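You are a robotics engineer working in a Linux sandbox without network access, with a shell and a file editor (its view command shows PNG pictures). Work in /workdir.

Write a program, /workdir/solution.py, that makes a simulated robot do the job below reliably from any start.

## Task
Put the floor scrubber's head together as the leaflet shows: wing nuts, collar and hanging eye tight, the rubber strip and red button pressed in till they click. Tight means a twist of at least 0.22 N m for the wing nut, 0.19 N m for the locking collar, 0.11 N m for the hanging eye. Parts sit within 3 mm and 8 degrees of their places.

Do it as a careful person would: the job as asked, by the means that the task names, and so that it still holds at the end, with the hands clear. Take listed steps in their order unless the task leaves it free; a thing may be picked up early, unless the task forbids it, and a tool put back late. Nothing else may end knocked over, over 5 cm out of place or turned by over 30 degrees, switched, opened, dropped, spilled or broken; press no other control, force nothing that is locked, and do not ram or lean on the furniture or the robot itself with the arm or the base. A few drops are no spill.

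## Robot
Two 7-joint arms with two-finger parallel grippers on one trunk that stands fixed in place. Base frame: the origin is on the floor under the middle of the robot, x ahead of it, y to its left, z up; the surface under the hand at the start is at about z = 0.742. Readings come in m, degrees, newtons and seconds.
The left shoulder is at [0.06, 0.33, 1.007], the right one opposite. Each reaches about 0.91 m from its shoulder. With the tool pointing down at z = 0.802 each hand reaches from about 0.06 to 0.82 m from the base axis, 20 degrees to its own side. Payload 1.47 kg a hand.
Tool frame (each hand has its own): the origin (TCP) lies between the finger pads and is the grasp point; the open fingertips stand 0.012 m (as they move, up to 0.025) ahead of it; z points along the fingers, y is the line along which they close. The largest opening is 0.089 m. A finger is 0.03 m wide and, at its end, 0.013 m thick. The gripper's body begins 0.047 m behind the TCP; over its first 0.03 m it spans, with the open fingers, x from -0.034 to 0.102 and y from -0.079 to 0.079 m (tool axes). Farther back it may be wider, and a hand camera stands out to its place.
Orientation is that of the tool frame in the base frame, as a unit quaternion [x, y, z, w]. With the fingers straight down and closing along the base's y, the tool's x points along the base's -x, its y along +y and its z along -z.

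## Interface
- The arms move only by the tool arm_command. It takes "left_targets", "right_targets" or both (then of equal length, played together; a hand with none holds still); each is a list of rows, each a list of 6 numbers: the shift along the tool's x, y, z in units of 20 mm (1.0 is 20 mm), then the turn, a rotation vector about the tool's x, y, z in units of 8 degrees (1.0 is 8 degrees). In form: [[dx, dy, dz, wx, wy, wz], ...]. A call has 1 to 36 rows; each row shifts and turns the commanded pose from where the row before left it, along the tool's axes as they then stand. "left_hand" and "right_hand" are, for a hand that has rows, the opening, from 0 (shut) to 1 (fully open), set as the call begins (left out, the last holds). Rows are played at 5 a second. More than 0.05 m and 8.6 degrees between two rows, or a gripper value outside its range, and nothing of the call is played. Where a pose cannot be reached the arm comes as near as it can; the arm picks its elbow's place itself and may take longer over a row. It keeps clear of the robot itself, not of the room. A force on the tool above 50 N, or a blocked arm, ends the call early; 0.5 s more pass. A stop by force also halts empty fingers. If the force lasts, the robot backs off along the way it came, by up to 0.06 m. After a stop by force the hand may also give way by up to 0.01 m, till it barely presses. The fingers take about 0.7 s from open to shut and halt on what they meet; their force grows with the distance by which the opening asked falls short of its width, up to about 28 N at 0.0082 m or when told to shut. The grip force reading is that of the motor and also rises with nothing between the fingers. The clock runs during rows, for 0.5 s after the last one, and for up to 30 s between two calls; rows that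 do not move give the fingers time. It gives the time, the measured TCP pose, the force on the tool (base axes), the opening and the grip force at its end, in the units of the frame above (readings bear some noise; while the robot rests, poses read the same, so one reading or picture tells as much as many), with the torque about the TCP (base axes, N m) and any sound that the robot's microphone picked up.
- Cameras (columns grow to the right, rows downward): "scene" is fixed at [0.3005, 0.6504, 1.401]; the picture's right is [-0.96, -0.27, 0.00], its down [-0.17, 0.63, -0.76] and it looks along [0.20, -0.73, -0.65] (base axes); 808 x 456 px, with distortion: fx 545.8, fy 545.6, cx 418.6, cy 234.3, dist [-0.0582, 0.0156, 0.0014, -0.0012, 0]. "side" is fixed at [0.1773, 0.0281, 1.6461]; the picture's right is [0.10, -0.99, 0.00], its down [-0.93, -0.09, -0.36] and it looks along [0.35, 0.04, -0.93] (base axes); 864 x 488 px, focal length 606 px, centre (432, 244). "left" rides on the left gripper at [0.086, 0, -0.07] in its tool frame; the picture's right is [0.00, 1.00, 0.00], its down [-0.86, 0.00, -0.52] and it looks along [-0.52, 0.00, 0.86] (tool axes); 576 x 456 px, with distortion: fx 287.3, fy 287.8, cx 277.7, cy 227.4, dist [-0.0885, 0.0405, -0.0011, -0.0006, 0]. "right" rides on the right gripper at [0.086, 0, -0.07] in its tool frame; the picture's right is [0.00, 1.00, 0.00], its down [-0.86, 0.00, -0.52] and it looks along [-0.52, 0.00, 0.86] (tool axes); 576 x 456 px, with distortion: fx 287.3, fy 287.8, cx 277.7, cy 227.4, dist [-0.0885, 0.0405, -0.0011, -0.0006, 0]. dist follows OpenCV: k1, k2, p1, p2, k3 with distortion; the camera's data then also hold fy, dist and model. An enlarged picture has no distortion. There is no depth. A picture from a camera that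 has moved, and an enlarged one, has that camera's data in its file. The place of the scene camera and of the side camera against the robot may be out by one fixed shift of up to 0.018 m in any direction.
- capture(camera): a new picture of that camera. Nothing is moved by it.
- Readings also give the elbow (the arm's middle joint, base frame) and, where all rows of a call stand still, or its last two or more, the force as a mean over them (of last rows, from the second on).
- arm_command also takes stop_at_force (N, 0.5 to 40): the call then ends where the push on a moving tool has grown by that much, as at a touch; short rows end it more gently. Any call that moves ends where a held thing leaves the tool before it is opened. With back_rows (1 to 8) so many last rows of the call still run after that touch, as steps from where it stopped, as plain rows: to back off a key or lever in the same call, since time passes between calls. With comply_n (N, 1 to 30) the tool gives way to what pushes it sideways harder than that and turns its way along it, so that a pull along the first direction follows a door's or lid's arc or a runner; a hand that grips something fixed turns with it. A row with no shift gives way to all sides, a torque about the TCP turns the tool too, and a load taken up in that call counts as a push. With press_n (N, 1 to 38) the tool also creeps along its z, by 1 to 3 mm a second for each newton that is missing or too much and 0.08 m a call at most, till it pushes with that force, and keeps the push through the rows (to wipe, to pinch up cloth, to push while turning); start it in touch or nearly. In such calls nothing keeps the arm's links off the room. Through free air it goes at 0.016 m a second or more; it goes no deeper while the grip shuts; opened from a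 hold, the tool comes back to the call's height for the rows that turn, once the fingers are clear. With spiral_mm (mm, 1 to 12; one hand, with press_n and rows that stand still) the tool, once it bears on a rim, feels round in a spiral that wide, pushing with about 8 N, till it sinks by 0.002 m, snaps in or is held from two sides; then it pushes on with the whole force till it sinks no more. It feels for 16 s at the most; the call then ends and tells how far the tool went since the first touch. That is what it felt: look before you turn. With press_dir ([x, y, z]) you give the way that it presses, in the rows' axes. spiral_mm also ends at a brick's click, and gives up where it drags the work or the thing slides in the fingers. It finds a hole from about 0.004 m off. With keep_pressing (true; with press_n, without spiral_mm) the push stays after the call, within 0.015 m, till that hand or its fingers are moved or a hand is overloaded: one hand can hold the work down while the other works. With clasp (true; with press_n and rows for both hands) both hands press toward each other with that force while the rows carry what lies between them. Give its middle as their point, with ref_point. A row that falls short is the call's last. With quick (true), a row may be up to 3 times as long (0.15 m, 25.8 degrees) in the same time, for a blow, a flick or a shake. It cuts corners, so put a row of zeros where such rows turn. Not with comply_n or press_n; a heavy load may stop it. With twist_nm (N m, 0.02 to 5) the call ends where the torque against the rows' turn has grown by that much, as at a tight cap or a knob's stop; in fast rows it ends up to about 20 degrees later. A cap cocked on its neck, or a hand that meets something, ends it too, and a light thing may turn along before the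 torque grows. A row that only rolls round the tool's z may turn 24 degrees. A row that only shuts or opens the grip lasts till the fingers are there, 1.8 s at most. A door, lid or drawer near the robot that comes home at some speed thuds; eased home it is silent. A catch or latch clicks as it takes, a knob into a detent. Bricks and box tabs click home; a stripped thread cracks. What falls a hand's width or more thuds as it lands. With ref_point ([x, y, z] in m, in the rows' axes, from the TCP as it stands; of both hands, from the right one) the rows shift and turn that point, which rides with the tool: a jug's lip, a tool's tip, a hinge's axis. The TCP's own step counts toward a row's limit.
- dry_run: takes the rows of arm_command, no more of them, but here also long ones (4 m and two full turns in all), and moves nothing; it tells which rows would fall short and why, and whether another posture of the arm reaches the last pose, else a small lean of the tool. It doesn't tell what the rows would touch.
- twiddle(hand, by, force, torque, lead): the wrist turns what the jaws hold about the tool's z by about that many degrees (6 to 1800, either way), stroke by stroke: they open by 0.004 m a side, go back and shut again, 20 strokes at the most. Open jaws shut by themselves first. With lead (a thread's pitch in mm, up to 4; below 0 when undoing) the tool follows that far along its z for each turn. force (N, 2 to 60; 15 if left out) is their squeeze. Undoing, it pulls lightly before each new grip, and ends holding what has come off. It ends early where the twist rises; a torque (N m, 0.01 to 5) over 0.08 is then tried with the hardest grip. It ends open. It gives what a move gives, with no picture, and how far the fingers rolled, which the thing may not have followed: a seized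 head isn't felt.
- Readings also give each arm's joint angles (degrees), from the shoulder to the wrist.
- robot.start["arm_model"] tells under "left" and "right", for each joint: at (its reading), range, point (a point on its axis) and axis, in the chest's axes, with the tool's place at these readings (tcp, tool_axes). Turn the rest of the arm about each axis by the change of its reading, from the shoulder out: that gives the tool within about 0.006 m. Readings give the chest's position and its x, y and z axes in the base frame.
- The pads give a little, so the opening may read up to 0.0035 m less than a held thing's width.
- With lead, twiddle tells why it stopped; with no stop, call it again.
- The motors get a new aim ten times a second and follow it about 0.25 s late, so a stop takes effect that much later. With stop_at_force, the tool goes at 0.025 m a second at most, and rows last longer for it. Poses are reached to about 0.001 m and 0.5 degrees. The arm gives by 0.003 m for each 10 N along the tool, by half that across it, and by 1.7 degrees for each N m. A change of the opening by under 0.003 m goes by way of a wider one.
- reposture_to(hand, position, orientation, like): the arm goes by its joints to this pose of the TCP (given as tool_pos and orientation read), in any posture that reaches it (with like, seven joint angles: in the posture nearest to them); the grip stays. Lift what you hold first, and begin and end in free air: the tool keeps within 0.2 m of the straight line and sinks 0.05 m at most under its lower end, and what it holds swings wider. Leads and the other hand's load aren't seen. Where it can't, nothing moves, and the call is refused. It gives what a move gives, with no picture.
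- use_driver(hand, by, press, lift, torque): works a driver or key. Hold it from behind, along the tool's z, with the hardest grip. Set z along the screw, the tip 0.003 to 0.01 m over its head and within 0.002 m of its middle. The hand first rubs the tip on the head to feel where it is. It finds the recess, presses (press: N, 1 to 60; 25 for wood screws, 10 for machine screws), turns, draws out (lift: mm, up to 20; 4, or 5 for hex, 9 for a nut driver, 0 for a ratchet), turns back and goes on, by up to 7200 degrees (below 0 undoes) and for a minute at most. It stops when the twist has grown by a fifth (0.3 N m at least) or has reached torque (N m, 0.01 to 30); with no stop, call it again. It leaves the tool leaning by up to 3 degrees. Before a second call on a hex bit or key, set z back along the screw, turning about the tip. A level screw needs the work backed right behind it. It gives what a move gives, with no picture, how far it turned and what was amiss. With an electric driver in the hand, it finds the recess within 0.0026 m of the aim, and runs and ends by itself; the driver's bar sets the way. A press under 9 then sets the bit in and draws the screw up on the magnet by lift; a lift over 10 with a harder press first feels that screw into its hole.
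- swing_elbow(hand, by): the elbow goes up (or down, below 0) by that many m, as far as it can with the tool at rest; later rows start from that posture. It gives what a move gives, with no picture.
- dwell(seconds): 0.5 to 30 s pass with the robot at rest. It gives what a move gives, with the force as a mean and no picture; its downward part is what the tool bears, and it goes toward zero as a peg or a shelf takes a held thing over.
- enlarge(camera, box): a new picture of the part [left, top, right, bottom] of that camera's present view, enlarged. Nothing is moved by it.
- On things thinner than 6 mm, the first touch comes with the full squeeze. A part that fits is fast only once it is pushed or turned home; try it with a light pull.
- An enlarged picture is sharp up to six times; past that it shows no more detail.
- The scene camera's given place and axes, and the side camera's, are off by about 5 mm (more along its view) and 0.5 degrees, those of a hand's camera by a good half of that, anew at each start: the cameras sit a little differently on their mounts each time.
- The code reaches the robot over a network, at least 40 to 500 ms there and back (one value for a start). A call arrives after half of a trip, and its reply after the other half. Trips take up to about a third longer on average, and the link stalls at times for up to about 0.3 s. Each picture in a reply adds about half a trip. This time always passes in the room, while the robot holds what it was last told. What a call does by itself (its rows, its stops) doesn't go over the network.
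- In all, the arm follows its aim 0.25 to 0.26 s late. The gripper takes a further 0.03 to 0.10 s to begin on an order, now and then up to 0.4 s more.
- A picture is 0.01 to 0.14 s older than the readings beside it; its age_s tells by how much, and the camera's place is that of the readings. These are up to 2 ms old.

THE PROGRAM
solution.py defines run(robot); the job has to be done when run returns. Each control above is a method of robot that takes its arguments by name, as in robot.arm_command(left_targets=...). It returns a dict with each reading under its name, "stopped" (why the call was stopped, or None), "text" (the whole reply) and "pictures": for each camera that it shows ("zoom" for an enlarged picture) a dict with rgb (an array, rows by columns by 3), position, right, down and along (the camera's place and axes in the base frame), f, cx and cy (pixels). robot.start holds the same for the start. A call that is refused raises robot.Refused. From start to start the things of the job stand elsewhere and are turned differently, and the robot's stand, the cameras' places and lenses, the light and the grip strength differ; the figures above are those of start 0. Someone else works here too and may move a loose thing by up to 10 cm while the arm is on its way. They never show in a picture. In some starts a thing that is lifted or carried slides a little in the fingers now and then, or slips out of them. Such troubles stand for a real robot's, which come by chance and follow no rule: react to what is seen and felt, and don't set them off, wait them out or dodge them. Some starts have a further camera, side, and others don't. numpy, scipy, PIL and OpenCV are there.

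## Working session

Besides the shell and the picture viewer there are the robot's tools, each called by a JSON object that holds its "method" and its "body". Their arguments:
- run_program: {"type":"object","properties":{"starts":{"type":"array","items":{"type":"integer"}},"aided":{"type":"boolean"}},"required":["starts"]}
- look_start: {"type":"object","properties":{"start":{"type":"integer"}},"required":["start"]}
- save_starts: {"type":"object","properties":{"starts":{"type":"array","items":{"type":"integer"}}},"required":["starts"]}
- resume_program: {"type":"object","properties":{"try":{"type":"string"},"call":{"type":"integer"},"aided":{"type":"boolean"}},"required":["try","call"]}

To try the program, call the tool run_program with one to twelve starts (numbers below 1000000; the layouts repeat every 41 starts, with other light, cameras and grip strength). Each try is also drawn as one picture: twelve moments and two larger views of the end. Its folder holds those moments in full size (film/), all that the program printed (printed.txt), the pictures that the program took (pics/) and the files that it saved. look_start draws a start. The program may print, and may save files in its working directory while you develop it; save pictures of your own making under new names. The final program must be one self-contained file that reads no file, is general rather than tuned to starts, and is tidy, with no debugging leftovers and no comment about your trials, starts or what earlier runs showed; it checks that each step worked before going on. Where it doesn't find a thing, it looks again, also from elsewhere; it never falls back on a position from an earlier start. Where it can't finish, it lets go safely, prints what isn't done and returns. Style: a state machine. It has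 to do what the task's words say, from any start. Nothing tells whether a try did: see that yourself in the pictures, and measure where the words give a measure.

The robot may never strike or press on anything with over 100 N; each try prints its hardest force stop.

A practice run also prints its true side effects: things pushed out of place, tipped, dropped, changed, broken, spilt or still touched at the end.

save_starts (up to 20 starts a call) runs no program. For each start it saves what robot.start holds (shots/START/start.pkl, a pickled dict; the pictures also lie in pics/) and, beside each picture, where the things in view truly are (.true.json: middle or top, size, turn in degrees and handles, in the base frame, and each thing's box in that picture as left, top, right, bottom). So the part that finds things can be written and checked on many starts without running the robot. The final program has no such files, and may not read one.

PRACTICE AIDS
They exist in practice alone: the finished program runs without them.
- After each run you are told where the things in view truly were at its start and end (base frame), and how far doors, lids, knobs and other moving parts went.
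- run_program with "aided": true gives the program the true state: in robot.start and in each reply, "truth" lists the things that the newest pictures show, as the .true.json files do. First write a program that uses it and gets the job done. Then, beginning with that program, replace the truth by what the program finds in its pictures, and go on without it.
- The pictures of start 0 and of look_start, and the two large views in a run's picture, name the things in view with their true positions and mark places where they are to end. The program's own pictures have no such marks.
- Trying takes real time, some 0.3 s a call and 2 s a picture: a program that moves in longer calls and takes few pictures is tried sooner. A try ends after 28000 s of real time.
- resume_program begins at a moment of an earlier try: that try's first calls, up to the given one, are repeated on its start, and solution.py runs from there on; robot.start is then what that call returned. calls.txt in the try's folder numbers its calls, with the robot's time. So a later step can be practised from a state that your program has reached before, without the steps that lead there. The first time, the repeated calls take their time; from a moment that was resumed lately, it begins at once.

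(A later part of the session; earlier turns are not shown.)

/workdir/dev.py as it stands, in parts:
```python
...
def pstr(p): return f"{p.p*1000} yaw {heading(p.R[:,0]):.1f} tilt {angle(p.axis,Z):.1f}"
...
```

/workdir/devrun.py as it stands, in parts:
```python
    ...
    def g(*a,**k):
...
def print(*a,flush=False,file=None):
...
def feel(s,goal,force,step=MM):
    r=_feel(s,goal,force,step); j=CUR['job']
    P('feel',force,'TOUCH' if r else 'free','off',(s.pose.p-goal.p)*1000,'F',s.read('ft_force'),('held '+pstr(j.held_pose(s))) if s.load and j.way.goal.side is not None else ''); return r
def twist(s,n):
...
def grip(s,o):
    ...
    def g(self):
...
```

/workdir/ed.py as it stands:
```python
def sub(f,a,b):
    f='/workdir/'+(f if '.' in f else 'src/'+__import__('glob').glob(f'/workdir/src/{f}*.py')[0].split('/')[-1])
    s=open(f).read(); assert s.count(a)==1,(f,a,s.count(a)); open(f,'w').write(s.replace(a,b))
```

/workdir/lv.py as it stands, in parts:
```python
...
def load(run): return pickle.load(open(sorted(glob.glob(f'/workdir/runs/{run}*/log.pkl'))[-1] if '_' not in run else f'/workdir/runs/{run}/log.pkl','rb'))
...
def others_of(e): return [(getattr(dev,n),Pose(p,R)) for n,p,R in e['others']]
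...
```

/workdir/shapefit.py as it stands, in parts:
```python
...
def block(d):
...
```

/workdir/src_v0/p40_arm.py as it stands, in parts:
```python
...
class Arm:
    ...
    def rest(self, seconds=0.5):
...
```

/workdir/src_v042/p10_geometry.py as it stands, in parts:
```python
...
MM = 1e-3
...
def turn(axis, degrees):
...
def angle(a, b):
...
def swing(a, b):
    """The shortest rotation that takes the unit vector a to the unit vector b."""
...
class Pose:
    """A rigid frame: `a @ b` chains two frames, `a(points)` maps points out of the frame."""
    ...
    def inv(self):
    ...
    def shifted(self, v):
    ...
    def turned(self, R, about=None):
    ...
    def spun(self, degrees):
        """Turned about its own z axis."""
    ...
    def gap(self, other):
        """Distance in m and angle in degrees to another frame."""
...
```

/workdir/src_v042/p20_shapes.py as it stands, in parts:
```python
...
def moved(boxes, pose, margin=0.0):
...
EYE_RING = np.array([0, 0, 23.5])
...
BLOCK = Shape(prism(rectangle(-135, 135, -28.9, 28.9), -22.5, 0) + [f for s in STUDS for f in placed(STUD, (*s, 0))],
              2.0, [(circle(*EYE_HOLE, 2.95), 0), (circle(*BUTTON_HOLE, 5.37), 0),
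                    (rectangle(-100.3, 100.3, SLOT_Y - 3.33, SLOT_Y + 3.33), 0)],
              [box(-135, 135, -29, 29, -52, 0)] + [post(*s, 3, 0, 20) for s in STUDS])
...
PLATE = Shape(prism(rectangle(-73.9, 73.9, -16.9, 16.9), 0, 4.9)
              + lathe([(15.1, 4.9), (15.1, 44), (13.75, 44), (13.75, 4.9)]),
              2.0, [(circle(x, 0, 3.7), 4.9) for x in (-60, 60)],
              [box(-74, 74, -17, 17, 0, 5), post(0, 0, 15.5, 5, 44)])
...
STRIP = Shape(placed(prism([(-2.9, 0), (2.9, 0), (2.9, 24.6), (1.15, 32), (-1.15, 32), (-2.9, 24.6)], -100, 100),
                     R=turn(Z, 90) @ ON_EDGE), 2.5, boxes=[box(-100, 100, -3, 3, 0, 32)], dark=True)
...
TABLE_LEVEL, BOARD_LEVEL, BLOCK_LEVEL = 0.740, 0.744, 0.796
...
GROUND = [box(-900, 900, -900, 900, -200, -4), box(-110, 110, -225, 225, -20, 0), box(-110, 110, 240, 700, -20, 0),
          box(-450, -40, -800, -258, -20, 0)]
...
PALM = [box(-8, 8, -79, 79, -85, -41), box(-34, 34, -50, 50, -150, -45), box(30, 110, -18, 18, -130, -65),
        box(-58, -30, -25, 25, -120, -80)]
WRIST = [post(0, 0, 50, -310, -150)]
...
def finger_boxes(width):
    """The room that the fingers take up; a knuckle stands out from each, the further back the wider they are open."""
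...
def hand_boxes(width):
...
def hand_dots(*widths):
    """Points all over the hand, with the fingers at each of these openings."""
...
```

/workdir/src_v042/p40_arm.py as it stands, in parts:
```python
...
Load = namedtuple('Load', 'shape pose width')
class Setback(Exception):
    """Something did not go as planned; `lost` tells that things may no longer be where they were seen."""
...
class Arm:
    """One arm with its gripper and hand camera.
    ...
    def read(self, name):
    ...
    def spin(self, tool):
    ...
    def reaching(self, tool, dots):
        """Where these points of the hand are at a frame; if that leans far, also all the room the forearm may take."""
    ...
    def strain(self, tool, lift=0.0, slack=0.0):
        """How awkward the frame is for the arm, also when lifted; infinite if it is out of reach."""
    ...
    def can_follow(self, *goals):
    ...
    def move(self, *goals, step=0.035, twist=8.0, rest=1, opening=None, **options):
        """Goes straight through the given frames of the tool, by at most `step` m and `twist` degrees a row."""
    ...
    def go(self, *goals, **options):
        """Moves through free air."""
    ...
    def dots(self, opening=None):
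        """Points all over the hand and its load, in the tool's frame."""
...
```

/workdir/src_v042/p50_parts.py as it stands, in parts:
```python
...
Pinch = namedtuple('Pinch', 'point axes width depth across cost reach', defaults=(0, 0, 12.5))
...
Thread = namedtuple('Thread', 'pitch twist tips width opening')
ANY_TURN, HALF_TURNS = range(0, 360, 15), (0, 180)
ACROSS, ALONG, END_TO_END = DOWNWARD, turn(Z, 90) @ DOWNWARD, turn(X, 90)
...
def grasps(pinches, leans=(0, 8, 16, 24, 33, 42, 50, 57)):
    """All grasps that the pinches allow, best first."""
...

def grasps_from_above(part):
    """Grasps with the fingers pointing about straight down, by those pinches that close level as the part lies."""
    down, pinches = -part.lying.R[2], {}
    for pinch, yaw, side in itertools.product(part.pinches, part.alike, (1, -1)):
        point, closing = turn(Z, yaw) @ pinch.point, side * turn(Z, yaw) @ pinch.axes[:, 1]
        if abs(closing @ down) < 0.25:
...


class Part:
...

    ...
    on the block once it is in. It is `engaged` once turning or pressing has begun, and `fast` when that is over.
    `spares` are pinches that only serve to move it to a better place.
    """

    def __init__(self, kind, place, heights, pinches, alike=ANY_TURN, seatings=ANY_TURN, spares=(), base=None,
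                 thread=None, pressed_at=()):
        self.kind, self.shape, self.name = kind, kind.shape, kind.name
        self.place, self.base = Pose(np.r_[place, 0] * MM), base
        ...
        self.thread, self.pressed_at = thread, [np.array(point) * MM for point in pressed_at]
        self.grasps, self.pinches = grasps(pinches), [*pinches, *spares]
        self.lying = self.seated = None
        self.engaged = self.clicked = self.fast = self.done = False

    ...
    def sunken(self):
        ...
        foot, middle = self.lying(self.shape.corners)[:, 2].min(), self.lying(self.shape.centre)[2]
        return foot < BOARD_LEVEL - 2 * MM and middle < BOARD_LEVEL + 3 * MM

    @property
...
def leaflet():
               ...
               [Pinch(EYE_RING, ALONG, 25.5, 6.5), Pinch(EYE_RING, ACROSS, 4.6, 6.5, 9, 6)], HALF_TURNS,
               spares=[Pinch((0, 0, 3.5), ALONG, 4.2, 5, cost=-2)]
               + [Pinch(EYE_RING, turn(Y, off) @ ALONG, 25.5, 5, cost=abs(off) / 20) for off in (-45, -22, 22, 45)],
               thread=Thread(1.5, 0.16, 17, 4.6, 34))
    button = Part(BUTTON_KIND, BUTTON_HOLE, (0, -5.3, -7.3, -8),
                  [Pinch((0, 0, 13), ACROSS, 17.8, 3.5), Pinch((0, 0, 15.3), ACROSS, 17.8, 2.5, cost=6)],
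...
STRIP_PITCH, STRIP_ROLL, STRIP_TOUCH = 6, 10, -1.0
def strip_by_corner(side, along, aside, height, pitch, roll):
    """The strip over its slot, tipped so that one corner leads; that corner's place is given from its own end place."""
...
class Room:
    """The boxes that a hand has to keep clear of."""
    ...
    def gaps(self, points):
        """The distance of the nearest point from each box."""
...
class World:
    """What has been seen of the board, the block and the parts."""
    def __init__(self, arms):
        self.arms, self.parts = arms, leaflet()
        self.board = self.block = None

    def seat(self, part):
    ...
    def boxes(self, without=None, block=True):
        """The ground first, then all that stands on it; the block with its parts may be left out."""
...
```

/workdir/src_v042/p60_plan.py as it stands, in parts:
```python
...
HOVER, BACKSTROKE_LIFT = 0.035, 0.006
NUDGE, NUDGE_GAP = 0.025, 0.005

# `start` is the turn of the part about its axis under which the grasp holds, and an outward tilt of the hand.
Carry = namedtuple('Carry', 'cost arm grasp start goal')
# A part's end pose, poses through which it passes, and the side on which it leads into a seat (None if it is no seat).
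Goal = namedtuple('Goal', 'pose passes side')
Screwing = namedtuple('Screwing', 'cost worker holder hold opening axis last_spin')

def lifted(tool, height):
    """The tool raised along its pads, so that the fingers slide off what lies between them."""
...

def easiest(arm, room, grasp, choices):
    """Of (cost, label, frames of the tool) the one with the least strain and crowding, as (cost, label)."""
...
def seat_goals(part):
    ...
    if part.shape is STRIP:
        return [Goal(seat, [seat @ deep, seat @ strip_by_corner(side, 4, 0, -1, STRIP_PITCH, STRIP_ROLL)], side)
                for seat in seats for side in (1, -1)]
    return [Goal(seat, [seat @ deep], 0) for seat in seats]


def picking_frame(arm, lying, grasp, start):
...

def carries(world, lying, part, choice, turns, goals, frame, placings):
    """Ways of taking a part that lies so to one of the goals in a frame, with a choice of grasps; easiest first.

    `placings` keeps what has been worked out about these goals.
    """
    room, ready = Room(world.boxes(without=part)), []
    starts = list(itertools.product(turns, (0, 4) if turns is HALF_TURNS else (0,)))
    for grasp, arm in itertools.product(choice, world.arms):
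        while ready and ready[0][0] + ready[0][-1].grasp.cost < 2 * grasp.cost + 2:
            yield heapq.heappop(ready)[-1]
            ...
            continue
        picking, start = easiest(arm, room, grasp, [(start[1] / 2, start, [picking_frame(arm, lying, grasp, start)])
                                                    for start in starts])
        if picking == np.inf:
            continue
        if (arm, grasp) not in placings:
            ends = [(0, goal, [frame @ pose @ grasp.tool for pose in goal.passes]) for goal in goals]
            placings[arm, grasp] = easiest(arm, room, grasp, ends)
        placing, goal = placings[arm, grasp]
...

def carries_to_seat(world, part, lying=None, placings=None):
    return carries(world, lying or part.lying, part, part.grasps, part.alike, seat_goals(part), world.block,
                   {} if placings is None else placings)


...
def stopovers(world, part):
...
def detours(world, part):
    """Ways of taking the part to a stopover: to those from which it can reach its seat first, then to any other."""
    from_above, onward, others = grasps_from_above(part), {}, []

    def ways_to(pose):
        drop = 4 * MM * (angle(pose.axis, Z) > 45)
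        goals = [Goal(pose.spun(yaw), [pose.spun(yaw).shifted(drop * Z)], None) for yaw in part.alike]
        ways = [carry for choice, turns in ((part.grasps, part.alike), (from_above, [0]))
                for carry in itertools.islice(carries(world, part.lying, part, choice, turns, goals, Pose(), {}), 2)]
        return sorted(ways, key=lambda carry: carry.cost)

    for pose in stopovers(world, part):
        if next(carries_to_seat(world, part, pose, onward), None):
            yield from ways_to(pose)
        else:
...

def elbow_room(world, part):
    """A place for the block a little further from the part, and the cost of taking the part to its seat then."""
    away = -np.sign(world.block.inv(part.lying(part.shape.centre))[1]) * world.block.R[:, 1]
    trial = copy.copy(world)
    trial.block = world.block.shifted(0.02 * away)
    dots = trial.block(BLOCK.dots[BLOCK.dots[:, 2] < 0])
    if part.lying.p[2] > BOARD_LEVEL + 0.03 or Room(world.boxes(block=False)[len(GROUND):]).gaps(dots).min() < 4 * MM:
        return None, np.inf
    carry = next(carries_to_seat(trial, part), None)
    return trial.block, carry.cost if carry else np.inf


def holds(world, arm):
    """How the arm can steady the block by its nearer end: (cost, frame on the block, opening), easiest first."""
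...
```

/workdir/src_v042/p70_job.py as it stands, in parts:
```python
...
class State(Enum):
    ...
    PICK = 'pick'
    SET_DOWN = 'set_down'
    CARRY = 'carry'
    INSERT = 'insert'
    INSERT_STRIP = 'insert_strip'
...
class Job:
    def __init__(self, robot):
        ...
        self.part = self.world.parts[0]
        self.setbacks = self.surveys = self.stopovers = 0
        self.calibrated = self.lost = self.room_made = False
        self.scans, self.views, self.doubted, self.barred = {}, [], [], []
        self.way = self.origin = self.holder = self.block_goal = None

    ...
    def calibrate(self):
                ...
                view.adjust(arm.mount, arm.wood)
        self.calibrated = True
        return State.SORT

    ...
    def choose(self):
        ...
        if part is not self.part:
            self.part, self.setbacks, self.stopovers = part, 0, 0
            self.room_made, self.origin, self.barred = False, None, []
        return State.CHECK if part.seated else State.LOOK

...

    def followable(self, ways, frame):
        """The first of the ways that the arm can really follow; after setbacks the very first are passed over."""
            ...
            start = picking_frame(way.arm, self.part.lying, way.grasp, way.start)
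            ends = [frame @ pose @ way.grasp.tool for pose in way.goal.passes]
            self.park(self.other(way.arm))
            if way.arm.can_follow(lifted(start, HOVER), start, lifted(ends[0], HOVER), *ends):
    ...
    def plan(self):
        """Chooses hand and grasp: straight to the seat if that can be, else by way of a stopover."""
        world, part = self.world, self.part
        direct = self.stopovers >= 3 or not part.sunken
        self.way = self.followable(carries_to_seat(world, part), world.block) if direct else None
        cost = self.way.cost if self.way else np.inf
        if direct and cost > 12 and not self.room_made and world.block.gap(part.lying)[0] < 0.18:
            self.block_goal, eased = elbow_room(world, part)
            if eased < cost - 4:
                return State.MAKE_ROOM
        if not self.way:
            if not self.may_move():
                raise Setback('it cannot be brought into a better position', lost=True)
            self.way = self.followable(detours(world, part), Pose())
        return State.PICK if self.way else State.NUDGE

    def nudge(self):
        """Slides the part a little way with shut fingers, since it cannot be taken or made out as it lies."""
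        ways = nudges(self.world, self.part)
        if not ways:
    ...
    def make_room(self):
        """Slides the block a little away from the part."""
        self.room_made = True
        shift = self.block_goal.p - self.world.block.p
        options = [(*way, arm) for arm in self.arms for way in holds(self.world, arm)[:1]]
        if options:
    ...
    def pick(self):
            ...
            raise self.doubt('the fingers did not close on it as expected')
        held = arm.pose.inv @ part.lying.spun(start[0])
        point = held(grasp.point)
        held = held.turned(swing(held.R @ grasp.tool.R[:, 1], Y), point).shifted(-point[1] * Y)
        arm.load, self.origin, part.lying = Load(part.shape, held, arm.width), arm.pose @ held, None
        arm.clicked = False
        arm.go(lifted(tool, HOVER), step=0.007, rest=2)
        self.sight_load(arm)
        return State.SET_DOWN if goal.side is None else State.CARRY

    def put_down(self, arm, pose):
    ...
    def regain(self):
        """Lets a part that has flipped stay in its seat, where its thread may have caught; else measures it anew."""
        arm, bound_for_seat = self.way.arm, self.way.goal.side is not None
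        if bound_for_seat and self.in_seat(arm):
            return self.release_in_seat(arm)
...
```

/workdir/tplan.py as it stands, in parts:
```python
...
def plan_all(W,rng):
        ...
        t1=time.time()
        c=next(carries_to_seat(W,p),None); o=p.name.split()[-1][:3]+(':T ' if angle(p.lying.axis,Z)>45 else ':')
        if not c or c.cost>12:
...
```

```bash
cd /workdir && python - <<'E'
from ed import sub
# ---- parts
sub('p50','''def grasps_from_above(part):
    """Grasps with the fingers pointing about straight down, by those pinches that close level as the part lies."""
    down, pinches = -part.lying.R[2], {}
    for pinch, yaw, side in itertools.product(part.pinches, part.alike, (1, -1)):
''','''def grasps_from_above(part, lying, choice):
    """Grasps with the fingers pointing about straight down, by those pinches that close level as the part lies."""
    down, pinches = -lying.R[2], {}
    for pinch, yaw, side in itertools.product(choice, part.alike, (1, -1)):
''')
sub('p50','''    `spares` are pinches that only serve to move it to a better place.
    """

    def __init__(self, kind, place, heights, pinches, alike=ANY_TURN, seatings=ANY_TURN, spares=(), base=None,
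                 thread=None, pressed_at=()):
''','''    `spares` are pinches that only serve to move it to a better place. By its `stem` it is held out to the other hand
    when it has toppled over.
    """

    def __init__(self, kind, place, heights, pinches, alike=ANY_TURN, seatings=ANY_TURN, spares=(), stem=(), base=None,
                 thread=None, pressed_at=()):
''')
sub('p50','''        self.grasps, self.pinches = grasps(pinches), [*pinches, *spares]
''','''        self.grasps, self.pinches, self.stem = grasps(pinches), [*pinches, *spares, *stem], stem
''')
sub('p50','''        return foot < BOARD_LEVEL - 2 * MM and middle < BOARD_LEVEL + 3 * MM
''','''        return foot < BOARD_LEVEL - 2 * MM and middle < BOARD_LEVEL + 3 * MM and not self.stem
''')
sub('p50','''               spares=[Pinch((0, 0, 3.5), ALONG, 4.2, 5, cost=-2)]
               + [Pinch(EYE_RING, turn(Y, off) @ ALONG, 25.5, 5, cost=abs(off) / 20) for off in (-45, -22, 22, 45)],
               thread=Thread(1.5, 0.16, 17, 4.6, 34))
''','''               spares=[Pinch(EYE_RING, turn(Y, off) @ ALONG, 25.5, 5, cost=abs(off) / 20) for off in (-45, -22, 22, 45)],
               stem=[Pinch((0, 0, 3.5), ALONG, 4.2, 5, cost=-2)], thread=Thread(1.5, 0.16, 17, 4.6, 34))
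''')
# ---- plan
sub('p60','''# A part's end pose, poses through which it passes, and the side on which it leads into a seat (None if it is no seat).
Goal = namedtuple('Goal', 'pose passes side')
''','''# The state that takes a part to its end pose, that pose, poses through which it passes, and the side on which it leads.
Goal = namedtuple('Goal', 'state pose passes side', defaults=[0])
''')
sub('p60','''        return [Goal(seat, [seat @ deep, seat @ strip_by_corner(side, 4, 0, -1, STRIP_PITCH, STRIP_ROLL)], side)
                for seat in seats for side in (1, -1)]
    return [Goal(seat, [seat @ deep], 0) for seat in seats]
''','''        leading = {side: strip_by_corner(side, 4, 0, -1, STRIP_PITCH, STRIP_ROLL) for side in (1, -1)}
        return [Goal(State.CARRY, seat, [seat @ deep, seat @ leading[side]], side) for seat in seats for side in leading]
    return [Goal(State.CARRY, seat, [seat @ deep]) for seat in seats]


def passing_frames(world, goal, grasp):
    """The frames through which the tool passes at a goal."""
    frame = world.block if goal.state is State.CARRY else Pose()
    return [frame @ pose @ grasp.tool for pose in goal.passes]
''')
sub('p60','''def carries(world, lying, part, choice, turns, goals, frame, placings):
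    """Ways of taking a part that lies so to one of the goals in a frame, with a choice of grasps; easiest first.

    `placings` keeps what has been worked out about these goals.
    """
    room, ready = Room(world.boxes(without=part)), []
    starts = list(itertools.product(turns, (0, 4) if turns is HALF_TURNS else (0,)))
    for grasp, arm in itertools.product(choice, world.arms):
''','''def carries(world, lying, part, choice, turns, goals, placings, arms=None, beside=()):
    """Ways of taking a part that lies so to one of the goals, with a choice of grasps and arms; easiest first.

    `placings` keeps what has been worked out about these goals. `beside` are boxes that are in the way at first only.
    """
    room, at_first = (Room([*world.boxes(without=part), *more]) for more in ((), beside))
    starts, ready = list(itertools.product(turns, (0, 4) if turns is HALF_TURNS else (0,))), []
    for grasp, arm in itertools.product(choice, arms or world.arms):
''')
sub('p60','''        picking, start = easiest(arm, room, grasp, [(start[1] / 2, start, [picking_frame(arm, lying, grasp, start)])
                                                    for start in starts])
        if picking == np.inf:
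            continue
        if (arm, grasp) not in placings:
            ends = [(0, goal, [frame @ pose @ grasp.tool for pose in goal.passes]) for goal in goals]
''','''        picks = [(start[1] / 2, start, [picking_frame(arm, lying, grasp, start)]) for start in starts]
        picking, start = easiest(arm, at_first, grasp, picks)
        if picking == np.inf:
            continue
        if (arm, grasp) not in placings:
            ends = [(0, goal, passing_frames(world, goal, grasp)) for goal in goals]
''')
sub('p60','''def carries_to_seat(world, part, lying=None, placings=None):
    return carries(world, lying or part.lying, part, part.grasps, part.alike, seat_goals(part), world.block,
                   {} if placings is None else placings)
''','''def takings(world, part, giver, tool, held, placings):
    """Ways for the other hand to take the part, held so by a hand at that frame, to its seat."""
    hand = moved(hand_boxes(part.stem[0].width * MM), tool, 1.5 * MM)
    return carries(world, tool @ held, part, part.grasps[:HANDY_GRASPS], part.alike, seat_goals(part), placings,
                   [arm for arm in world.arms if arm is not giver], hand)


def handovers(world, part, lying, placings):
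    """Ways of taking a toppled part by its stem and holding it out to the other hand, easiest first."""
    choice, ways = grasps_from_above(part, lying, part.stem), []
    for giver, tilt, height in itertools.product(world.arms, (50, 44), (0.87, 0.92)):
        spot = np.array([world.board.p[0] - 0.08, world.board.p[1] / 2 + giver.sign * 0.03, height])
        for pose in (Pose(spot, turn(X, giver.sign * tilt)).spun(yaw) for yaw in part.alike):
            goals = [Goal(State.HAND_OVER, pose, [pose])]
            for way in itertools.islice(carries(world, lying, part, choice, [0], goals, {}, [giver]), 2):
                taking = next(takings(world, part, giver, pose @ way.grasp.tool, way.grasp.tool.inv, placings), None)
                ways += [way._replace(cost=way.cost + taking.cost + 20 * (height - 0.87))] if taking else []
    return iter(sorted(ways, key=lambda way: way.cost))


def ways_on(world, part, lying, placings):
    """Ways of taking a part that lies so to its seat, easiest first; by way of the other hand if it has toppled."""
    if part.stem and angle(lying.axis, Z) > 70:
        return handovers(world, part, lying, placings)
    return carries(world, lying, part, part.grasps, part.alike, seat_goals(part), placings)
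''')
sub('p60','''    from_above, onward, others = grasps_from_above(part), {}, []
''','''    from_above, onward, others = grasps_from_above(part, part.lying, part.pinches), {}, []
''')
sub('p60','''        goals = [Goal(pose.spun(yaw), [pose.spun(yaw).shifted(drop * Z)], None) for yaw in part.alike]
        ways = [carry for choice, turns in ((part.grasps, part.alike), (from_above, [0]))
                for carry in itertools.islice(carries(world, part.lying, part, choice, turns, goals, Pose(), {}), 2)]
''','''        goals = [Goal(State.SET_DOWN, pose.spun(yaw), [pose.spun(yaw).shifted(drop * Z)]) for yaw in part.alike]
        ways = [carry for choice, turns in ((part.grasps, part.alike), (from_above, [0]))
                for carry in itertools.islice(carries(world, part.lying, part, choice, turns, goals, {}), 2)]
''')
sub('p60','''        if next(carries_to_seat(world, part, pose, onward), None):
''','''        if next(ways_on(world, part, pose, onward), None):
''')
sub('p60','''    carry = next(carries_to_seat(trial, part), None)
''','''    carry = next(ways_on(trial, part, part.lying, {}), None)
''')
sub('p60','''NUDGE, NUDGE_GAP = 0.025, 0.005
''','''NUDGE, NUDGE_GAP = 0.025, 0.005
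HANDY_GRASPS = 20
''')
# ---- job
sub('p70','''    SET_DOWN = 'set_down'
''','''    SET_DOWN = 'set_down'
    HAND_OVER = 'hand_over'
''')
sub('p70','''    def followable(self, ways, frame):''','''    def followable(self, ways):''')
sub('p70','''            ends = [frame @ pose @ way.grasp.tool for pose in way.goal.passes]
''','''            ends = passing_frames(self.world, way.goal, way.grasp)
''')
sub('p70','''        self.way = self.followable(carries_to_seat(world, part), world.block) if direct else None
''','''        self.way = self.followable(ways_on(world, part, part.lying, {})) if direct else None
''')
sub('p70','''self.followable(detours(world, part), Pose())''','''self.followable(detours(world, part))''')
sub('p70','''        held = arm.pose.inv @ part.lying.spun(start[0])
        point = held(grasp.point)
        held = held.turned(swing(held.R @ grasp.tool.R[:, 1], Y), point).shifted(-point[1] * Y)
        arm.load, self.origin, part.lying = Load(part.shape, held, arm.width), arm.pose @ held, None
        arm.clicked = False
        arm.go(lifted(tool, HOVER), step=0.007, rest=2)
        self.sight_load(arm)
        return State.SET_DOWN if goal.side is None else State.CARRY
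''','''        self.take_up(part.lying)
        self.origin, part.lying = arm.pose @ arm.load.pose, None
        arm.go(lifted(tool, HOVER), step=0.007, rest=2)
        self.sight_load(arm)
        return goal.state

    def take_up(self, pose):
        """Notes that the hand holds the part, which had that pose before the fingers squared it up."""
        _, arm, grasp, start, _ = self.way
        held = arm.pose.inv @ pose.spun(start[0])
        point = held(grasp.point)
        held = held.turned(swing(held.R @ grasp.tool.R[:, 1], Y), point).shifted(-point[1] * Y)
        arm.load, arm.clicked = Load(self.part.shape, held, arm.width), False

    def hand_over(self):
        """Holds the part out by its stem; the other hand takes it by its head, and only then does the first let go."""
        part, giver, taker = self.part, self.way.arm, self.other(self.way.arm)
        self.travel(giver, self.way.goal.pose @ giver.load.pose.inv)
        self.sight_load(giver)
        pose = giver.pose @ giver.load.pose
        for way in itertools.islice(takings(self.world, part, giver, giver.pose, giver.load.pose, {}), 12):
            tool = picking_frame(taker, pose, way.grasp, way.start)
            if taker.can_follow(backed(tool, HOVER), tool):
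                break
        else:
            raise Setback('the other hand cannot get at it')
        self.cross(taker, backed(tool, HOVER), way.grasp.opening)
        blocked = taker.feel(tool, 3, 3 * MM) or taker.pose.gap(tool)[0] > 3 * MM
        if blocked or abs(taker.grip(0) - way.grasp.width) > 2.5 * MM:
            taker.grip(way.grasp.opening)
            taker.move(backed(tool, HOVER), step=0.007)
            raise Setback('the other hand did not get hold of it')
        self.way, giver.load = way, None
        self.take_up(pose)
        giver.grip(giver.width + 12 * MM)
        giver.move(backed(giver.pose, 2 * HOVER), step=0.012)
        self.sight_load(taker)
        return State.CARRY
''')
sub('p70','''        arm, bound_for_seat = self.way.arm, self.way.goal.side is not None
''','''        arm, bound_for_seat = self.way.arm, self.way.goal.state is State.CARRY
''')
sub('p60','''def easiest(arm''','''def backed(tool, distance):
    return tool.shifted(-distance * tool.axis)


def easiest(arm''')
E
sed -i 's/j.way.goal.side is not None/j.way.goal.state is State.CARRY/; s/w.start,.side.,w.goal.side)/w.start,w.goal.state.name,w.goal.side)/' devrun.py
sed -i 's/carries_to_seat(W,p)/ways_on(W,p,p.lying,{})/g' tplan.py
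grep -n "side is\|carries_to_seat\|grasps_from_above" src/*.py
cat > /tmp/t51.py <<'E'
import sys; sys.path.insert(0,'/workdir')
from tplan import *
rng=np.random.default_rng(0)
def ready(s):
    W=world_of(s,rng)
    for p in W.parts[:5]:
        p.lying=None; p.seated=p.seat.spun(0 if p.shape in(PLATE,STRIP) else rng.uniform(0,180))@Pose(p.home*Z)
    return W
if __name__=='__main__':
  for s in (8,9,21,27):
    W=ready(s); p=W.parts[5]
    print(s,pstr(p.lying),[ (g.tool.inv(g.point)*1000).round(1).tolist()+[round(g.cost,1)] for g in W.parts[5].grasps[:20]][-1])
    t=time.time(); H=list(handovers(W,p,p.lying,{})); print(len(H),'%.1fs'%(time.time()-t))
    for w in H[:4]:
        T=w.goal.pose@w.grasp.tool; k=next(takings(W,p,w.arm,T,w.grasp.tool.inv,{})); K=picking_frame(k.arm,w.goal.pose,k.grasp,k.start)
        print('  ',gstr(w,p,W),pstr(w.goal.pose),'giver lean %.0f spin %.0f camz %.2f'%(angle(T.axis,-Z),w.arm.spin(T),T.R[2,0]),'| taker',gstr(k,p,W),'lean %.0f spin %.0f camz %.2f'%(angle(K.axis,-Z),k.arm.spin(K),K.R[2,0]))
E
export OMP_NUM_THREADS=1 OPENBLAS_NUM_THREADS=1; python /tmp/t51.py
```

```text
src/p50_parts.py:43:def grasps_from_above(part, lying, choice):
src/p60_plan.py:104:    choice, ways = grasps_from_above(part, lying, part.stem), []
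src/p60_plan.py:164:    from_above, onward, others = grasps_from_above(part, part.lying, part.pinches), {}, []
8 [535.54 -98.65 751.58] yaw -130.7 tilt 98.7 [-5.0, -0.0, 18.4, 2.3]
0 0.6s
9 [487.31 -97.76 751.58] yaw -31.4 tilt 98.7 [-5.0, -0.0, 18.4, 2.3]
0 0.7s
21 [589.35 -78.82 751.58] yaw -66.3 tilt 98.7 [-5.0, -0.0, 18.4, 2.3]
0 0.3s
27 [ 525.05 -245.96  751.58] yaw 63.2 tilt 98.7 [-5.0, -0.0, 18.4, 2.3]
0 0.3s
```

```bash
cd /workdir && cat > /tmp/t52.py <<'E'
import sys; sys.path.insert(0,'/workdir'); sys.path.insert(0,'/tmp')
from t51 import *
W=ready(8); part=W.parts[5]; lying=part.lying
choice=grasps_from_above(part,lying,part.stem); print(len(choice),[(g.tool.inv(g.point)*1000).round(1).tolist()+[round(g.cost,1)] for g in choice[:8]])
for giver, tilt, height in itertools.product(W.arms, (50, 44), (0.87, 0.92)):
    spot = np.array([W.board.p[0] - 0.08, W.board.p[1] / 2 + giver.sign * 0.03, height])
    for pose in (Pose(spot, turn(X, giver.sign * tilt)).spun(yaw) for yaw in part.alike):
        goals = [Goal(State.HAND_OVER, pose, [pose])]
        ws=list(itertools.islice(carries(W, lying, part, choice, [0], goals, {}, [giver]), 2))
        T=pose@choice[0].tool
        print(giver.side,tilt,height,len(ws),'lean %.0f spin %.0f strain %.1f'%(angle(T.axis,-Z),giver.spin(T),giver.strain(T,HOVER)))
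        for w in ws:
            T=pose@w.grasp.tool; taker=[a for a in W.arms if a is not giver][0]
            hand=Room(moved(hand_boxes(0.0042),T,1.5*MM))
            for y in (0,180):
                K=pose.spun(y)@part.grasps[0].tool
                print('    ',gstr(w,part,W),y,'taker lean %.0f spin %.0f strain %.1f'%(angle(K.axis,-Z),taker.spin(K),taker.strain(K,HOVER)),(hand.gaps(taker.reaching(K,hand_dots(0.0255,0.0325)))*1000).round(0), Room(W.boxes(without=part)).gaps(taker.reaching(K,hand_dots(0.0255,0.0325))).min())
E
python /tmp/t52.py
```

```text
12 [[12.5, -0.0, 19.6, 2.3], [-12.5, 0.0, 19.6, 2.3], [-12.5, 0.0, 19.6, 3.9], [12.5, -0.0, 22.1, 4.3], [-12.5, 0.0, 22.1, 4.3], [12.5, -0.0, 19.6, np.float64(4.6)], [12.5, 0.0, 22.1, 5.9], [-12.5, 0.0, 22.1, 5.9]]
left 50 0.87 0 lean 49 spin -65 strain 1.0
left 50 0.87 0 lean 149 spin 117 strain inf
left 50 0.92 0 lean 49 spin -65 strain 1.0
left 50 0.92 0 lean 149 spin 117 strain inf
left 44 0.87 0 lean 55 spin -65 strain 1.3
left 44 0.87 0 lean 143 spin 117 strain inf
left 44 0.92 0 lean 55 spin -65 strain 1.3
left 44 0.92 0 lean 143 spin 117 strain inf
right 50 0.87 0 lean 149 spin -126 strain inf
right 50 0.87 0 lean 49 spin 56 strain 1.0
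right 50 0.92 0 lean 149 spin -126 strain inf
right 50 0.92 0 lean 49 spin 56 strain 1.0
right 44 0.87 0 lean 143 spin -126 strain inf
right 44 0.87 0 lean 55 spin 56 strain 1.3
right 44 0.92 0 lean 143 spin -126 strain inf
right 44 0.92 0 lean 55 spin 56 strain 1.3
```

```bash
cd /workdir && cat > /tmp/t52.py <<'E'
import sys; sys.path.insert(0,'/workdir'); sys.path.insert(0,'/tmp')
from t51 import *
for s in (8,9,21,27):
    W=ready(s); part=W.parts[5]; lying=part.lying
    choice=grasps_from_above(part,lying,part.stem); room=Room(W.boxes(without=part))
    for g in choice[:4]:
        for arm in W.arms:
            T=picking_frame(arm,lying,g,(0,0)); gp=room.gaps(arm.reaching(T,hand_dots(.004,.011)))
            print(s,arm.side,'strain %.1f'%arm.strain(T,HOVER),gp.argmin(),'%.1f'%(gp.min()*1000))
giver=W.arms[1]
spot = np.array([W.board.p[0] - 0.08, W.board.p[1] / 2 + giver.sign * 0.03, .87])
pose=Pose(spot, turn(X, giver.sign * 50)).spun(180)
for g in choice[:4]:
    T=pose@g.tool; gp=room.gaps(giver.reaching(T,hand_dots(.004,.011))); print('strain %.1f'%giver.strain(T,HOVER),gp.argmin(),'%.1f'%(gp.min()*1000))
E
python /tmp/t52.py; ls v/sorted*.pkl
```

```text
8 left strain inf 5 0.0
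8 right strain 0.6 5 0.0
8 left strain 0.0 5 0.0
8 right strain 0.0 5 0.0
8 left strain 0.1 5 0.0
8 right strain 0.1 5 0.0
8 left strain inf 5 0.0
8 right strain 0.6 5 0.0
9 left strain 0.0 4 0.0
9 right strain inf 4 0.0
9 left strain 0.1 4 0.0
9 right strain 0.0 4 0.0
9 left strain 0.2 4 0.0
9 right strain 0.1 4 0.0
9 left strain 0.0 4 0.0
9 right strain inf 4 0.0
21 left strain 0.8 5 0.0
21 right strain inf 5 0.0
21 left strain 0.0 5 0.0
21 right strain 0.0 5 0.0
21 left strain 0.1 5 0.0
21 right strain 0.1 5 0.0
21 left strain 0.8 5 0.0
21 right strain inf 5 0.0
27 left strain inf 5 0.0
27 right strain 0.0 5 0.0
27 left strain inf 5 0.0
27 right strain 1.7 5 0.0
27 left strain inf 5 0.0
27 right strain 1.8 5 0.0
27 left strain inf 5 0.0
27 right strain 0.0 5 0.0
strain 1.0 16 6.7
strain 1.8 16 6.7
strain 1.3 34 45.2
strain 1.0 16 5.7
v/sorted0.pkl
v/sorted19.pkl
v/sorted21.pkl
v/sorted27.pkl
v/sorted29.pkl
v/sorted4.pkl
v/sorted5.pkl
v/sorted7.pkl
v/sorted8.pkl
v/sorted9.pkl
```

```bash
cd /workdir && cat > wlog.py <<'E'
"""worlds rebuilt from dev logs"""
from lv import *
from tplan import gstr
def world_from_log(run,i):
    L=load(run); e=L[i]; s=int(run.split('start')[1])%41
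    st=pickle.load(open('shots/0/start.pkl','rb')); W=World([Arm(None,x,st) for x in('left','right')])
    for a in W.arms: a.aim=a.parking
    W.board=[Pose(*x['pose']) for x in L if x['shape']=='BOARD'][-1]
    O=others_of(e); W.block=O[0][1]; rest=list(W.parts)
    for shape,pose in O[1:]:
        p=[p for p in rest if p.shape is shape][0]; rest.remove(p)
        if pose.p[2]>.78: p.seated=W.block.inv@pose
        else: p.lying=pose
    part=[p for p in rest if p.shape is getattr(dev,e['shape'])][0]; part.lying=Pose(*e['pose'])
    return W,part
def first(run,shape='EYE'): return [i for i,e in enumerate(load(run)) if e['tag']=='part' and e['shape']==shape]
def show_handover(W,p,w):
    T=w.goal.pose@w.grasp.tool; k=next(takings(W,p,w.arm,T,w.grasp.tool.inv,{})); K=picking_frame(k.arm,w.goal.pose,k.grasp,k.start)
    return ' '.join([gstr(w,p,W),str((w.goal.pose.p*1000).round()),'giver lean %.0f spin %.0f camz %.2f'%(angle(T.axis,-Z),w.arm.spin(T),T.R[2,0]),'| taker',gstr(k,p,W),'lean %.0f spin %.0f camz %.2f'%(angle(K.axis,-Z),k.arm.spin(K),K.R[2,0])])
E
cat > /tmp/t53.py <<'E'
import sys; sys.path.insert(0,'/workdir')
from wlog import *
for run in ('042_start90','042_start91','042_start103','042_start109'):
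    for i in first(run)[:4]:
        W,p=world_from_log(run,i); t=time.time(); H=list(ways_on(W,p,p.lying,{})); print(run,i,pstr(p.lying),len(H),'%.1fs'%(time.time()-t))
        for w in H[:2]: print('    ',show_handover(W,p,w))
        if not H:
            t=time.time(); d=next(detours(W,p),None); print('    detour',d and gstr(d,p,W),d and pstr(d.goal.pose),'%.1fs'%(time.time()-t), 'nudges',len(nudges(W,p)) if not d else '')
E
python /tmp/t53.py
```

```text
042_start90 63 [539.51 -84.53 751.67] yaw -82.9 tilt 101.5 0 0.5s
    detour l5/l-101 [565.73  65.1  751.58] yaw -90.0 tilt 98.7 3.4s nudges 
042_start90 65 [566.75  65.66 751.2 ] yaw -88.7 tilt 98.7 8 0.8s
     r10/l-83/u-12 [543.  22. 870.] giver lean 39 spin -124 camz -0.63 | taker l1 lean 44 spin -60 camz 0.69
     r10/l-83/u-12 [543.  22. 870.] giver lean 33 spin -125 camz -0.54 | taker l1 lean 50 spin -60 camz 0.77
042_start90 67 [561.16  97.03 751.9 ] yaw 36.6 tilt 98.7 0 0.4s
    detour None None 39.1s nudges 4
042_start90 68 [572.98 106.72 752.12] yaw 23.2 tilt 98.7 0 0.5s
    detour None None 42.9s nudges 0
042_start91 70 [ 459.87 -114.26  751.12] yaw 94.3 tilt 98.7 16 1.1s
     r6/l99/u12 [498.  -3. 920.] giver lean 49 spin 55 camz 0.75 | taker l1 lean 50 spin -56 camz 0.77
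     r6/l99/u12 [498.  -3. 920.] giver lean 55 spin 55 camz 0.82 | taker l1 lean 44 spin -55 camz 0.69
042_start91 72 [521.69  -6.26 751.47] yaw -89.9 tilt 99.6 16 1.4s
     r8/l-100/u-12 [498.  -3. 920.] giver lean 50 spin -125 camz -0.76 | taker l1 lean 50 spin -56 camz 0.77
     r8/l-100/u-12 [498.  -3. 920.] giver lean 56 spin -125 camz -0.82 | taker l1 lean 44 spin -55 camz 0.69
042_start103 63 [591.46 -85.98 753.2 ] yaw -91.2 tilt 101.5 0 0.9s
    detour l4/l-101 [616.53  45.   751.58] yaw -90.0 tilt 98.7 3.8s nudges 
042_start103 65 [591.64 -86.27 751.01] yaw -91.3 tilt 98.7 0 0.5s
    detour l5/l-99 [616.53  45.   751.58] yaw -90.0 tilt 98.7 6.1s nudges 
042_start103 67 [599.79 -86.43 751.67] yaw -90.5 tilt 98.7 0 0.7s
    detour l4/l-99 [616.53  45.   751.58] yaw -90.0 tilt 98.7 5.7s nudges 
042_start103 90 [616.69  43.9  752.24] yaw 85.8 tilt 98.7 8 1.2s
     r8/l-99/u-12 [594.  22. 920.] giver lean 49 spin -122 camz -0.75 | taker l1 lean 50 spin -63 camz 0.77
     r8/l-99/u-12 [594.  22. 920.] giver lean 55 spin -122 camz -0.82 | taker l1 lean 44 spin -62 camz 0.69
042_start109 63 [ 539.32 -272.35  752.09] yaw 175.6 tilt 98.7 8 0.8s
     r6/l99/u12 [495. -53. 870.] giver lean 49 spin 59 camz 0.75 | taker l1 lean 50 spin -51 camz 0.77
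     r7/l-99/u-12 [495. -53. 870.] giver lean 49 spin -121 camz -0.75 | taker l1 lean 50 spin -51 camz 0.77
042_start109 65 [519.13  54.7  752.25] yaw -90.2 tilt 100.0 16 1.0s
     l7/l-100/u-12 [495.   7. 870.] giver lean 50 spin 125 camz -0.77 | taker r1 lean 50 spin 55 camz 0.77
     l7/l-100/u-12 [495.   7. 870.] giver lean 56 spin 125 camz -0.83 | taker r1 lean 44 spin 55 camz 0.69
```

```bash
cd /workdir && python - <<'E'
from ed import sub
sub('p60','''def carries(world, lying, part, choice, turns, goals, placings, arms=None, beside=()):''','''def easiest_start(arm, room, lying, grasp, turns):
    starts = itertools.product(turns, (0, 4) if turns is HALF_TURNS else (0,))
    choices = [(start[1] / 2, start, [picking_frame(arm, lying, grasp, start)]) for start in starts]
    return easiest(arm, room, grasp, choices)


def carries(world, lying, part, choice, turns, goals, placings, arms=None, beside=()):''')
sub('p60','''    room, at_first = (Room([*world.boxes(without=part), *more]) for more in ((), beside))
    starts, ready = list(itertools.product(turns, (0, 4) if turns is HALF_TURNS else (0,))), []
''','''    boxes, ready = world.boxes(without=part), []
    room, at_first = Room(boxes), Room([*boxes, *beside])
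''')
sub('p60','''        picks = [(start[1] / 2, start, [picking_frame(arm, lying, grasp, start)]) for start in starts]
        picking, start = easiest(arm, at_first, grasp, picks)
''','''        picking, start = easiest_start(arm, at_first, lying, grasp, turns)
''')
sub('p60','''    hand = moved(hand_boxes(part.stem[0].width * MM), tool, 1.5 * MM)
''','''    hand = moved(PALM + WRIST, tool, 20 * MM) + moved(finger_boxes(part.stem[0].width * MM), tool, 1.5 * MM)
''')
sub('p60','''    from_above, onward, others = grasps_from_above(part, part.lying, part.pinches), {}, []
''','''    room, lying, onward, others = Room(world.boxes(without=part)), part.lying, {}, []
    choices = [([grasp for grasp in choice
                 if any(easiest_start(arm, room, lying, grasp, turns)[1] for arm in world.arms)], turns)
               for choice, turns in ((part.grasps, part.alike), (grasps_from_above(part, lying, part.pinches), [0]))]
''')
sub('p60','''        ways = [carry for choice, turns in ((part.grasps, part.alike), (from_above, [0]))
                for carry in itertools.islice(carries(world, part.lying, part, choice, turns, goals, {}), 2)]
''','''        ways = [carry for choice, turns in choices
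                for carry in itertools.islice(carries(world, lying, part, choice, turns, goals, {}), 2)]
''')
sub('p60','''    for pose in stopovers(world, part):
''','''    for pose in stopovers(world, part) if any(choice for choice, _ in choices) else ():
''')
old=open('src/p60_plan.py').read()
a=old.index('def elbow_room'); b=old.index('def holds')
new='''def elbow_room(world, part):
    """The world with the block a little further from a part that lies beside it; None if the block cannot go there."""
    along, across, height = world.block.inv(part.lying(part.shape.centre))
    others, trial = Room(world.boxes(block=False)[len(GROUND):]), copy.copy(world)
    for distance in (0.02, 0.012) if np.hypot(along, across) < 0.18 and height < -0.015 else ():
        trial.block = world.block.shifted(-np.sign(across) * distance * world.block.R[:, 1])
        if trial.block.gap(world.first_block)[0] < 0.04 \\
                and others.gaps(trial.block(BLOCK.dots[BLOCK.dots[:, 2] < 0])).min() > 4 * MM:
            return trial
    return None


'''
open('src/p60_plan.py','w').write(old[:a]+new+old[b:])
sub('p50','''        self.board = self.block = None
''','''        self.board = self.block = self.first_block = None
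''')
sub('p70','''        self.calibrated = True
''','''        world.first_block, self.calibrated = world.block, True
''')
sub('p70','''        """Chooses hand and grasp: straight to the seat if that can be, else by way of a stopover."""
''','''        """Chooses hand and grasp: on to the seat if that can be, else to a stopover; else the part needs more room."""
''')
sub('p70','''        cost = self.way.cost if self.way else np.inf
        if direct and cost > 12 and not self.room_made and world.block.gap(part.lying)[0] < 0.18:
            self.block_goal, eased = elbow_room(world, part)
            if eased < cost - 4:
                return State.MAKE_ROOM
        if not self.way:
            if not self.may_move():
                raise Setback('it cannot be brought into a better position', lost=True)
            self.way = self.followable(detours(world, part))
        return State.PICK if self.way else State.NUDGE
''','''        cost = self.way.cost if self.way else np.inf
        self.roomier = elbow_room(world, part) if self.slides < 3 else None
        if direct and cost > 14 and self.roomier and not self.slides:
            eased = next(ways_on(self.roomier, part, part.lying, {}), None)
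            if eased and eased.cost < cost - 4:
                return State.MAKE_ROOM
        self.way = self.way or self.followable(detours(world, part))
        hemmed_in = Room(moved(BLOCK.boxes, world.block)).gaps(part.lying(part.shape.corners)).min() < 0.05
        if not self.way and hemmed_in and self.roomier:
            return State.MAKE_ROOM
        if (not self.way or self.way.goal.state is State.SET_DOWN) and not self.may_move():
            raise Setback('it cannot be brought into a better position', lost=True)
        return State.PICK if self.way else State.NUDGE
''')
sub('p70','''        self.room_made = True
        shift = self.block_goal.p - self.world.block.p
''','''        self.slides += 1
        shift = self.roomier.block.p - self.world.block.p
''')
sub('p70','''            self.part, self.setbacks, self.stopovers = part, 0, 0
            self.room_made, self.origin, self.barred = False, None, []
''','''            self.part, self.origin, self.barred = part, None, []
            self.setbacks = self.stopovers = self.slides = 0
''')
sub('p70','''        self.setbacks = self.surveys = self.stopovers = 0
        self.calibrated = self.lost = self.room_made = False
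''','''        self.setbacks = self.surveys = self.stopovers = self.slides = 0
        self.calibrated = self.lost = False
''')
sub('p70','self.holder = self.block_goal = None','self.holder = self.roomier = None')
sub('p70','cost > 14','cost > 12')
E
sed -i 's/    O=others_of(e); W.block=O\[0\]\[1\];/    O=others_of(e); W.block=W.first_block=O[0][1];/' wlog.py
python /tmp/t53.py 2>&1 | grep -v "^     [lr]"; python build.py dev 'only=[5]'
```

```text
042_start90 63 [539.51 -84.53 751.67] yaw -82.9 tilt 101.5 0 1.0s
    detour l5/l-101 [565.73  65.1  751.58] yaw -90.0 tilt 98.7 10.1s nudges 
042_start90 65 [566.75  65.66 751.2 ] yaw -88.7 tilt 98.7 8 1.7s
042_start90 67 [561.16  97.03 751.9 ] yaw 36.6 tilt 98.7 0 0.8s
    detour None None 5.1s nudges 4
042_start90 68 [572.98 106.72 752.12] yaw 23.2 tilt 98.7 0 0.6s
    detour None None 5.7s nudges 0
042_start91 70 [ 459.87 -114.26  751.12] yaw 94.3 tilt 98.7 16 3.0s
042_start91 72 [521.69  -6.26 751.47] yaw -89.9 tilt 99.6 16 1.1s
042_start103 63 [591.46 -85.98 753.2 ] yaw -91.2 tilt 101.5 0 0.5s
    detour l4/l-101 [616.53  45.   751.58] yaw -90.0 tilt 98.7 7.4s nudges 
042_start103 65 [591.64 -86.27 751.01] yaw -91.3 tilt 98.7 0 0.3s
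    detour l5/l-99 [616.53  45.   751.58] yaw -90.0 tilt 98.7 8.2s nudges 
042_start103 67 [599.79 -86.43 751.67] yaw -90.5 tilt 98.7 0 0.7s
    detour l4/l-99 [616.53  45.   751.58] yaw -90.0 tilt 98.7 8.4s nudges 
042_start103 90 [616.69  43.9  752.24] yaw 85.8 tilt 98.7 8 2.3s
042_start109 63 [ 539.32 -272.35  752.09] yaw 175.6 tilt 98.7 8 0.7s
042_start109 65 [519.13  54.7  752.25] yaw -90.2 tilt 100.0 16 1.3s
```

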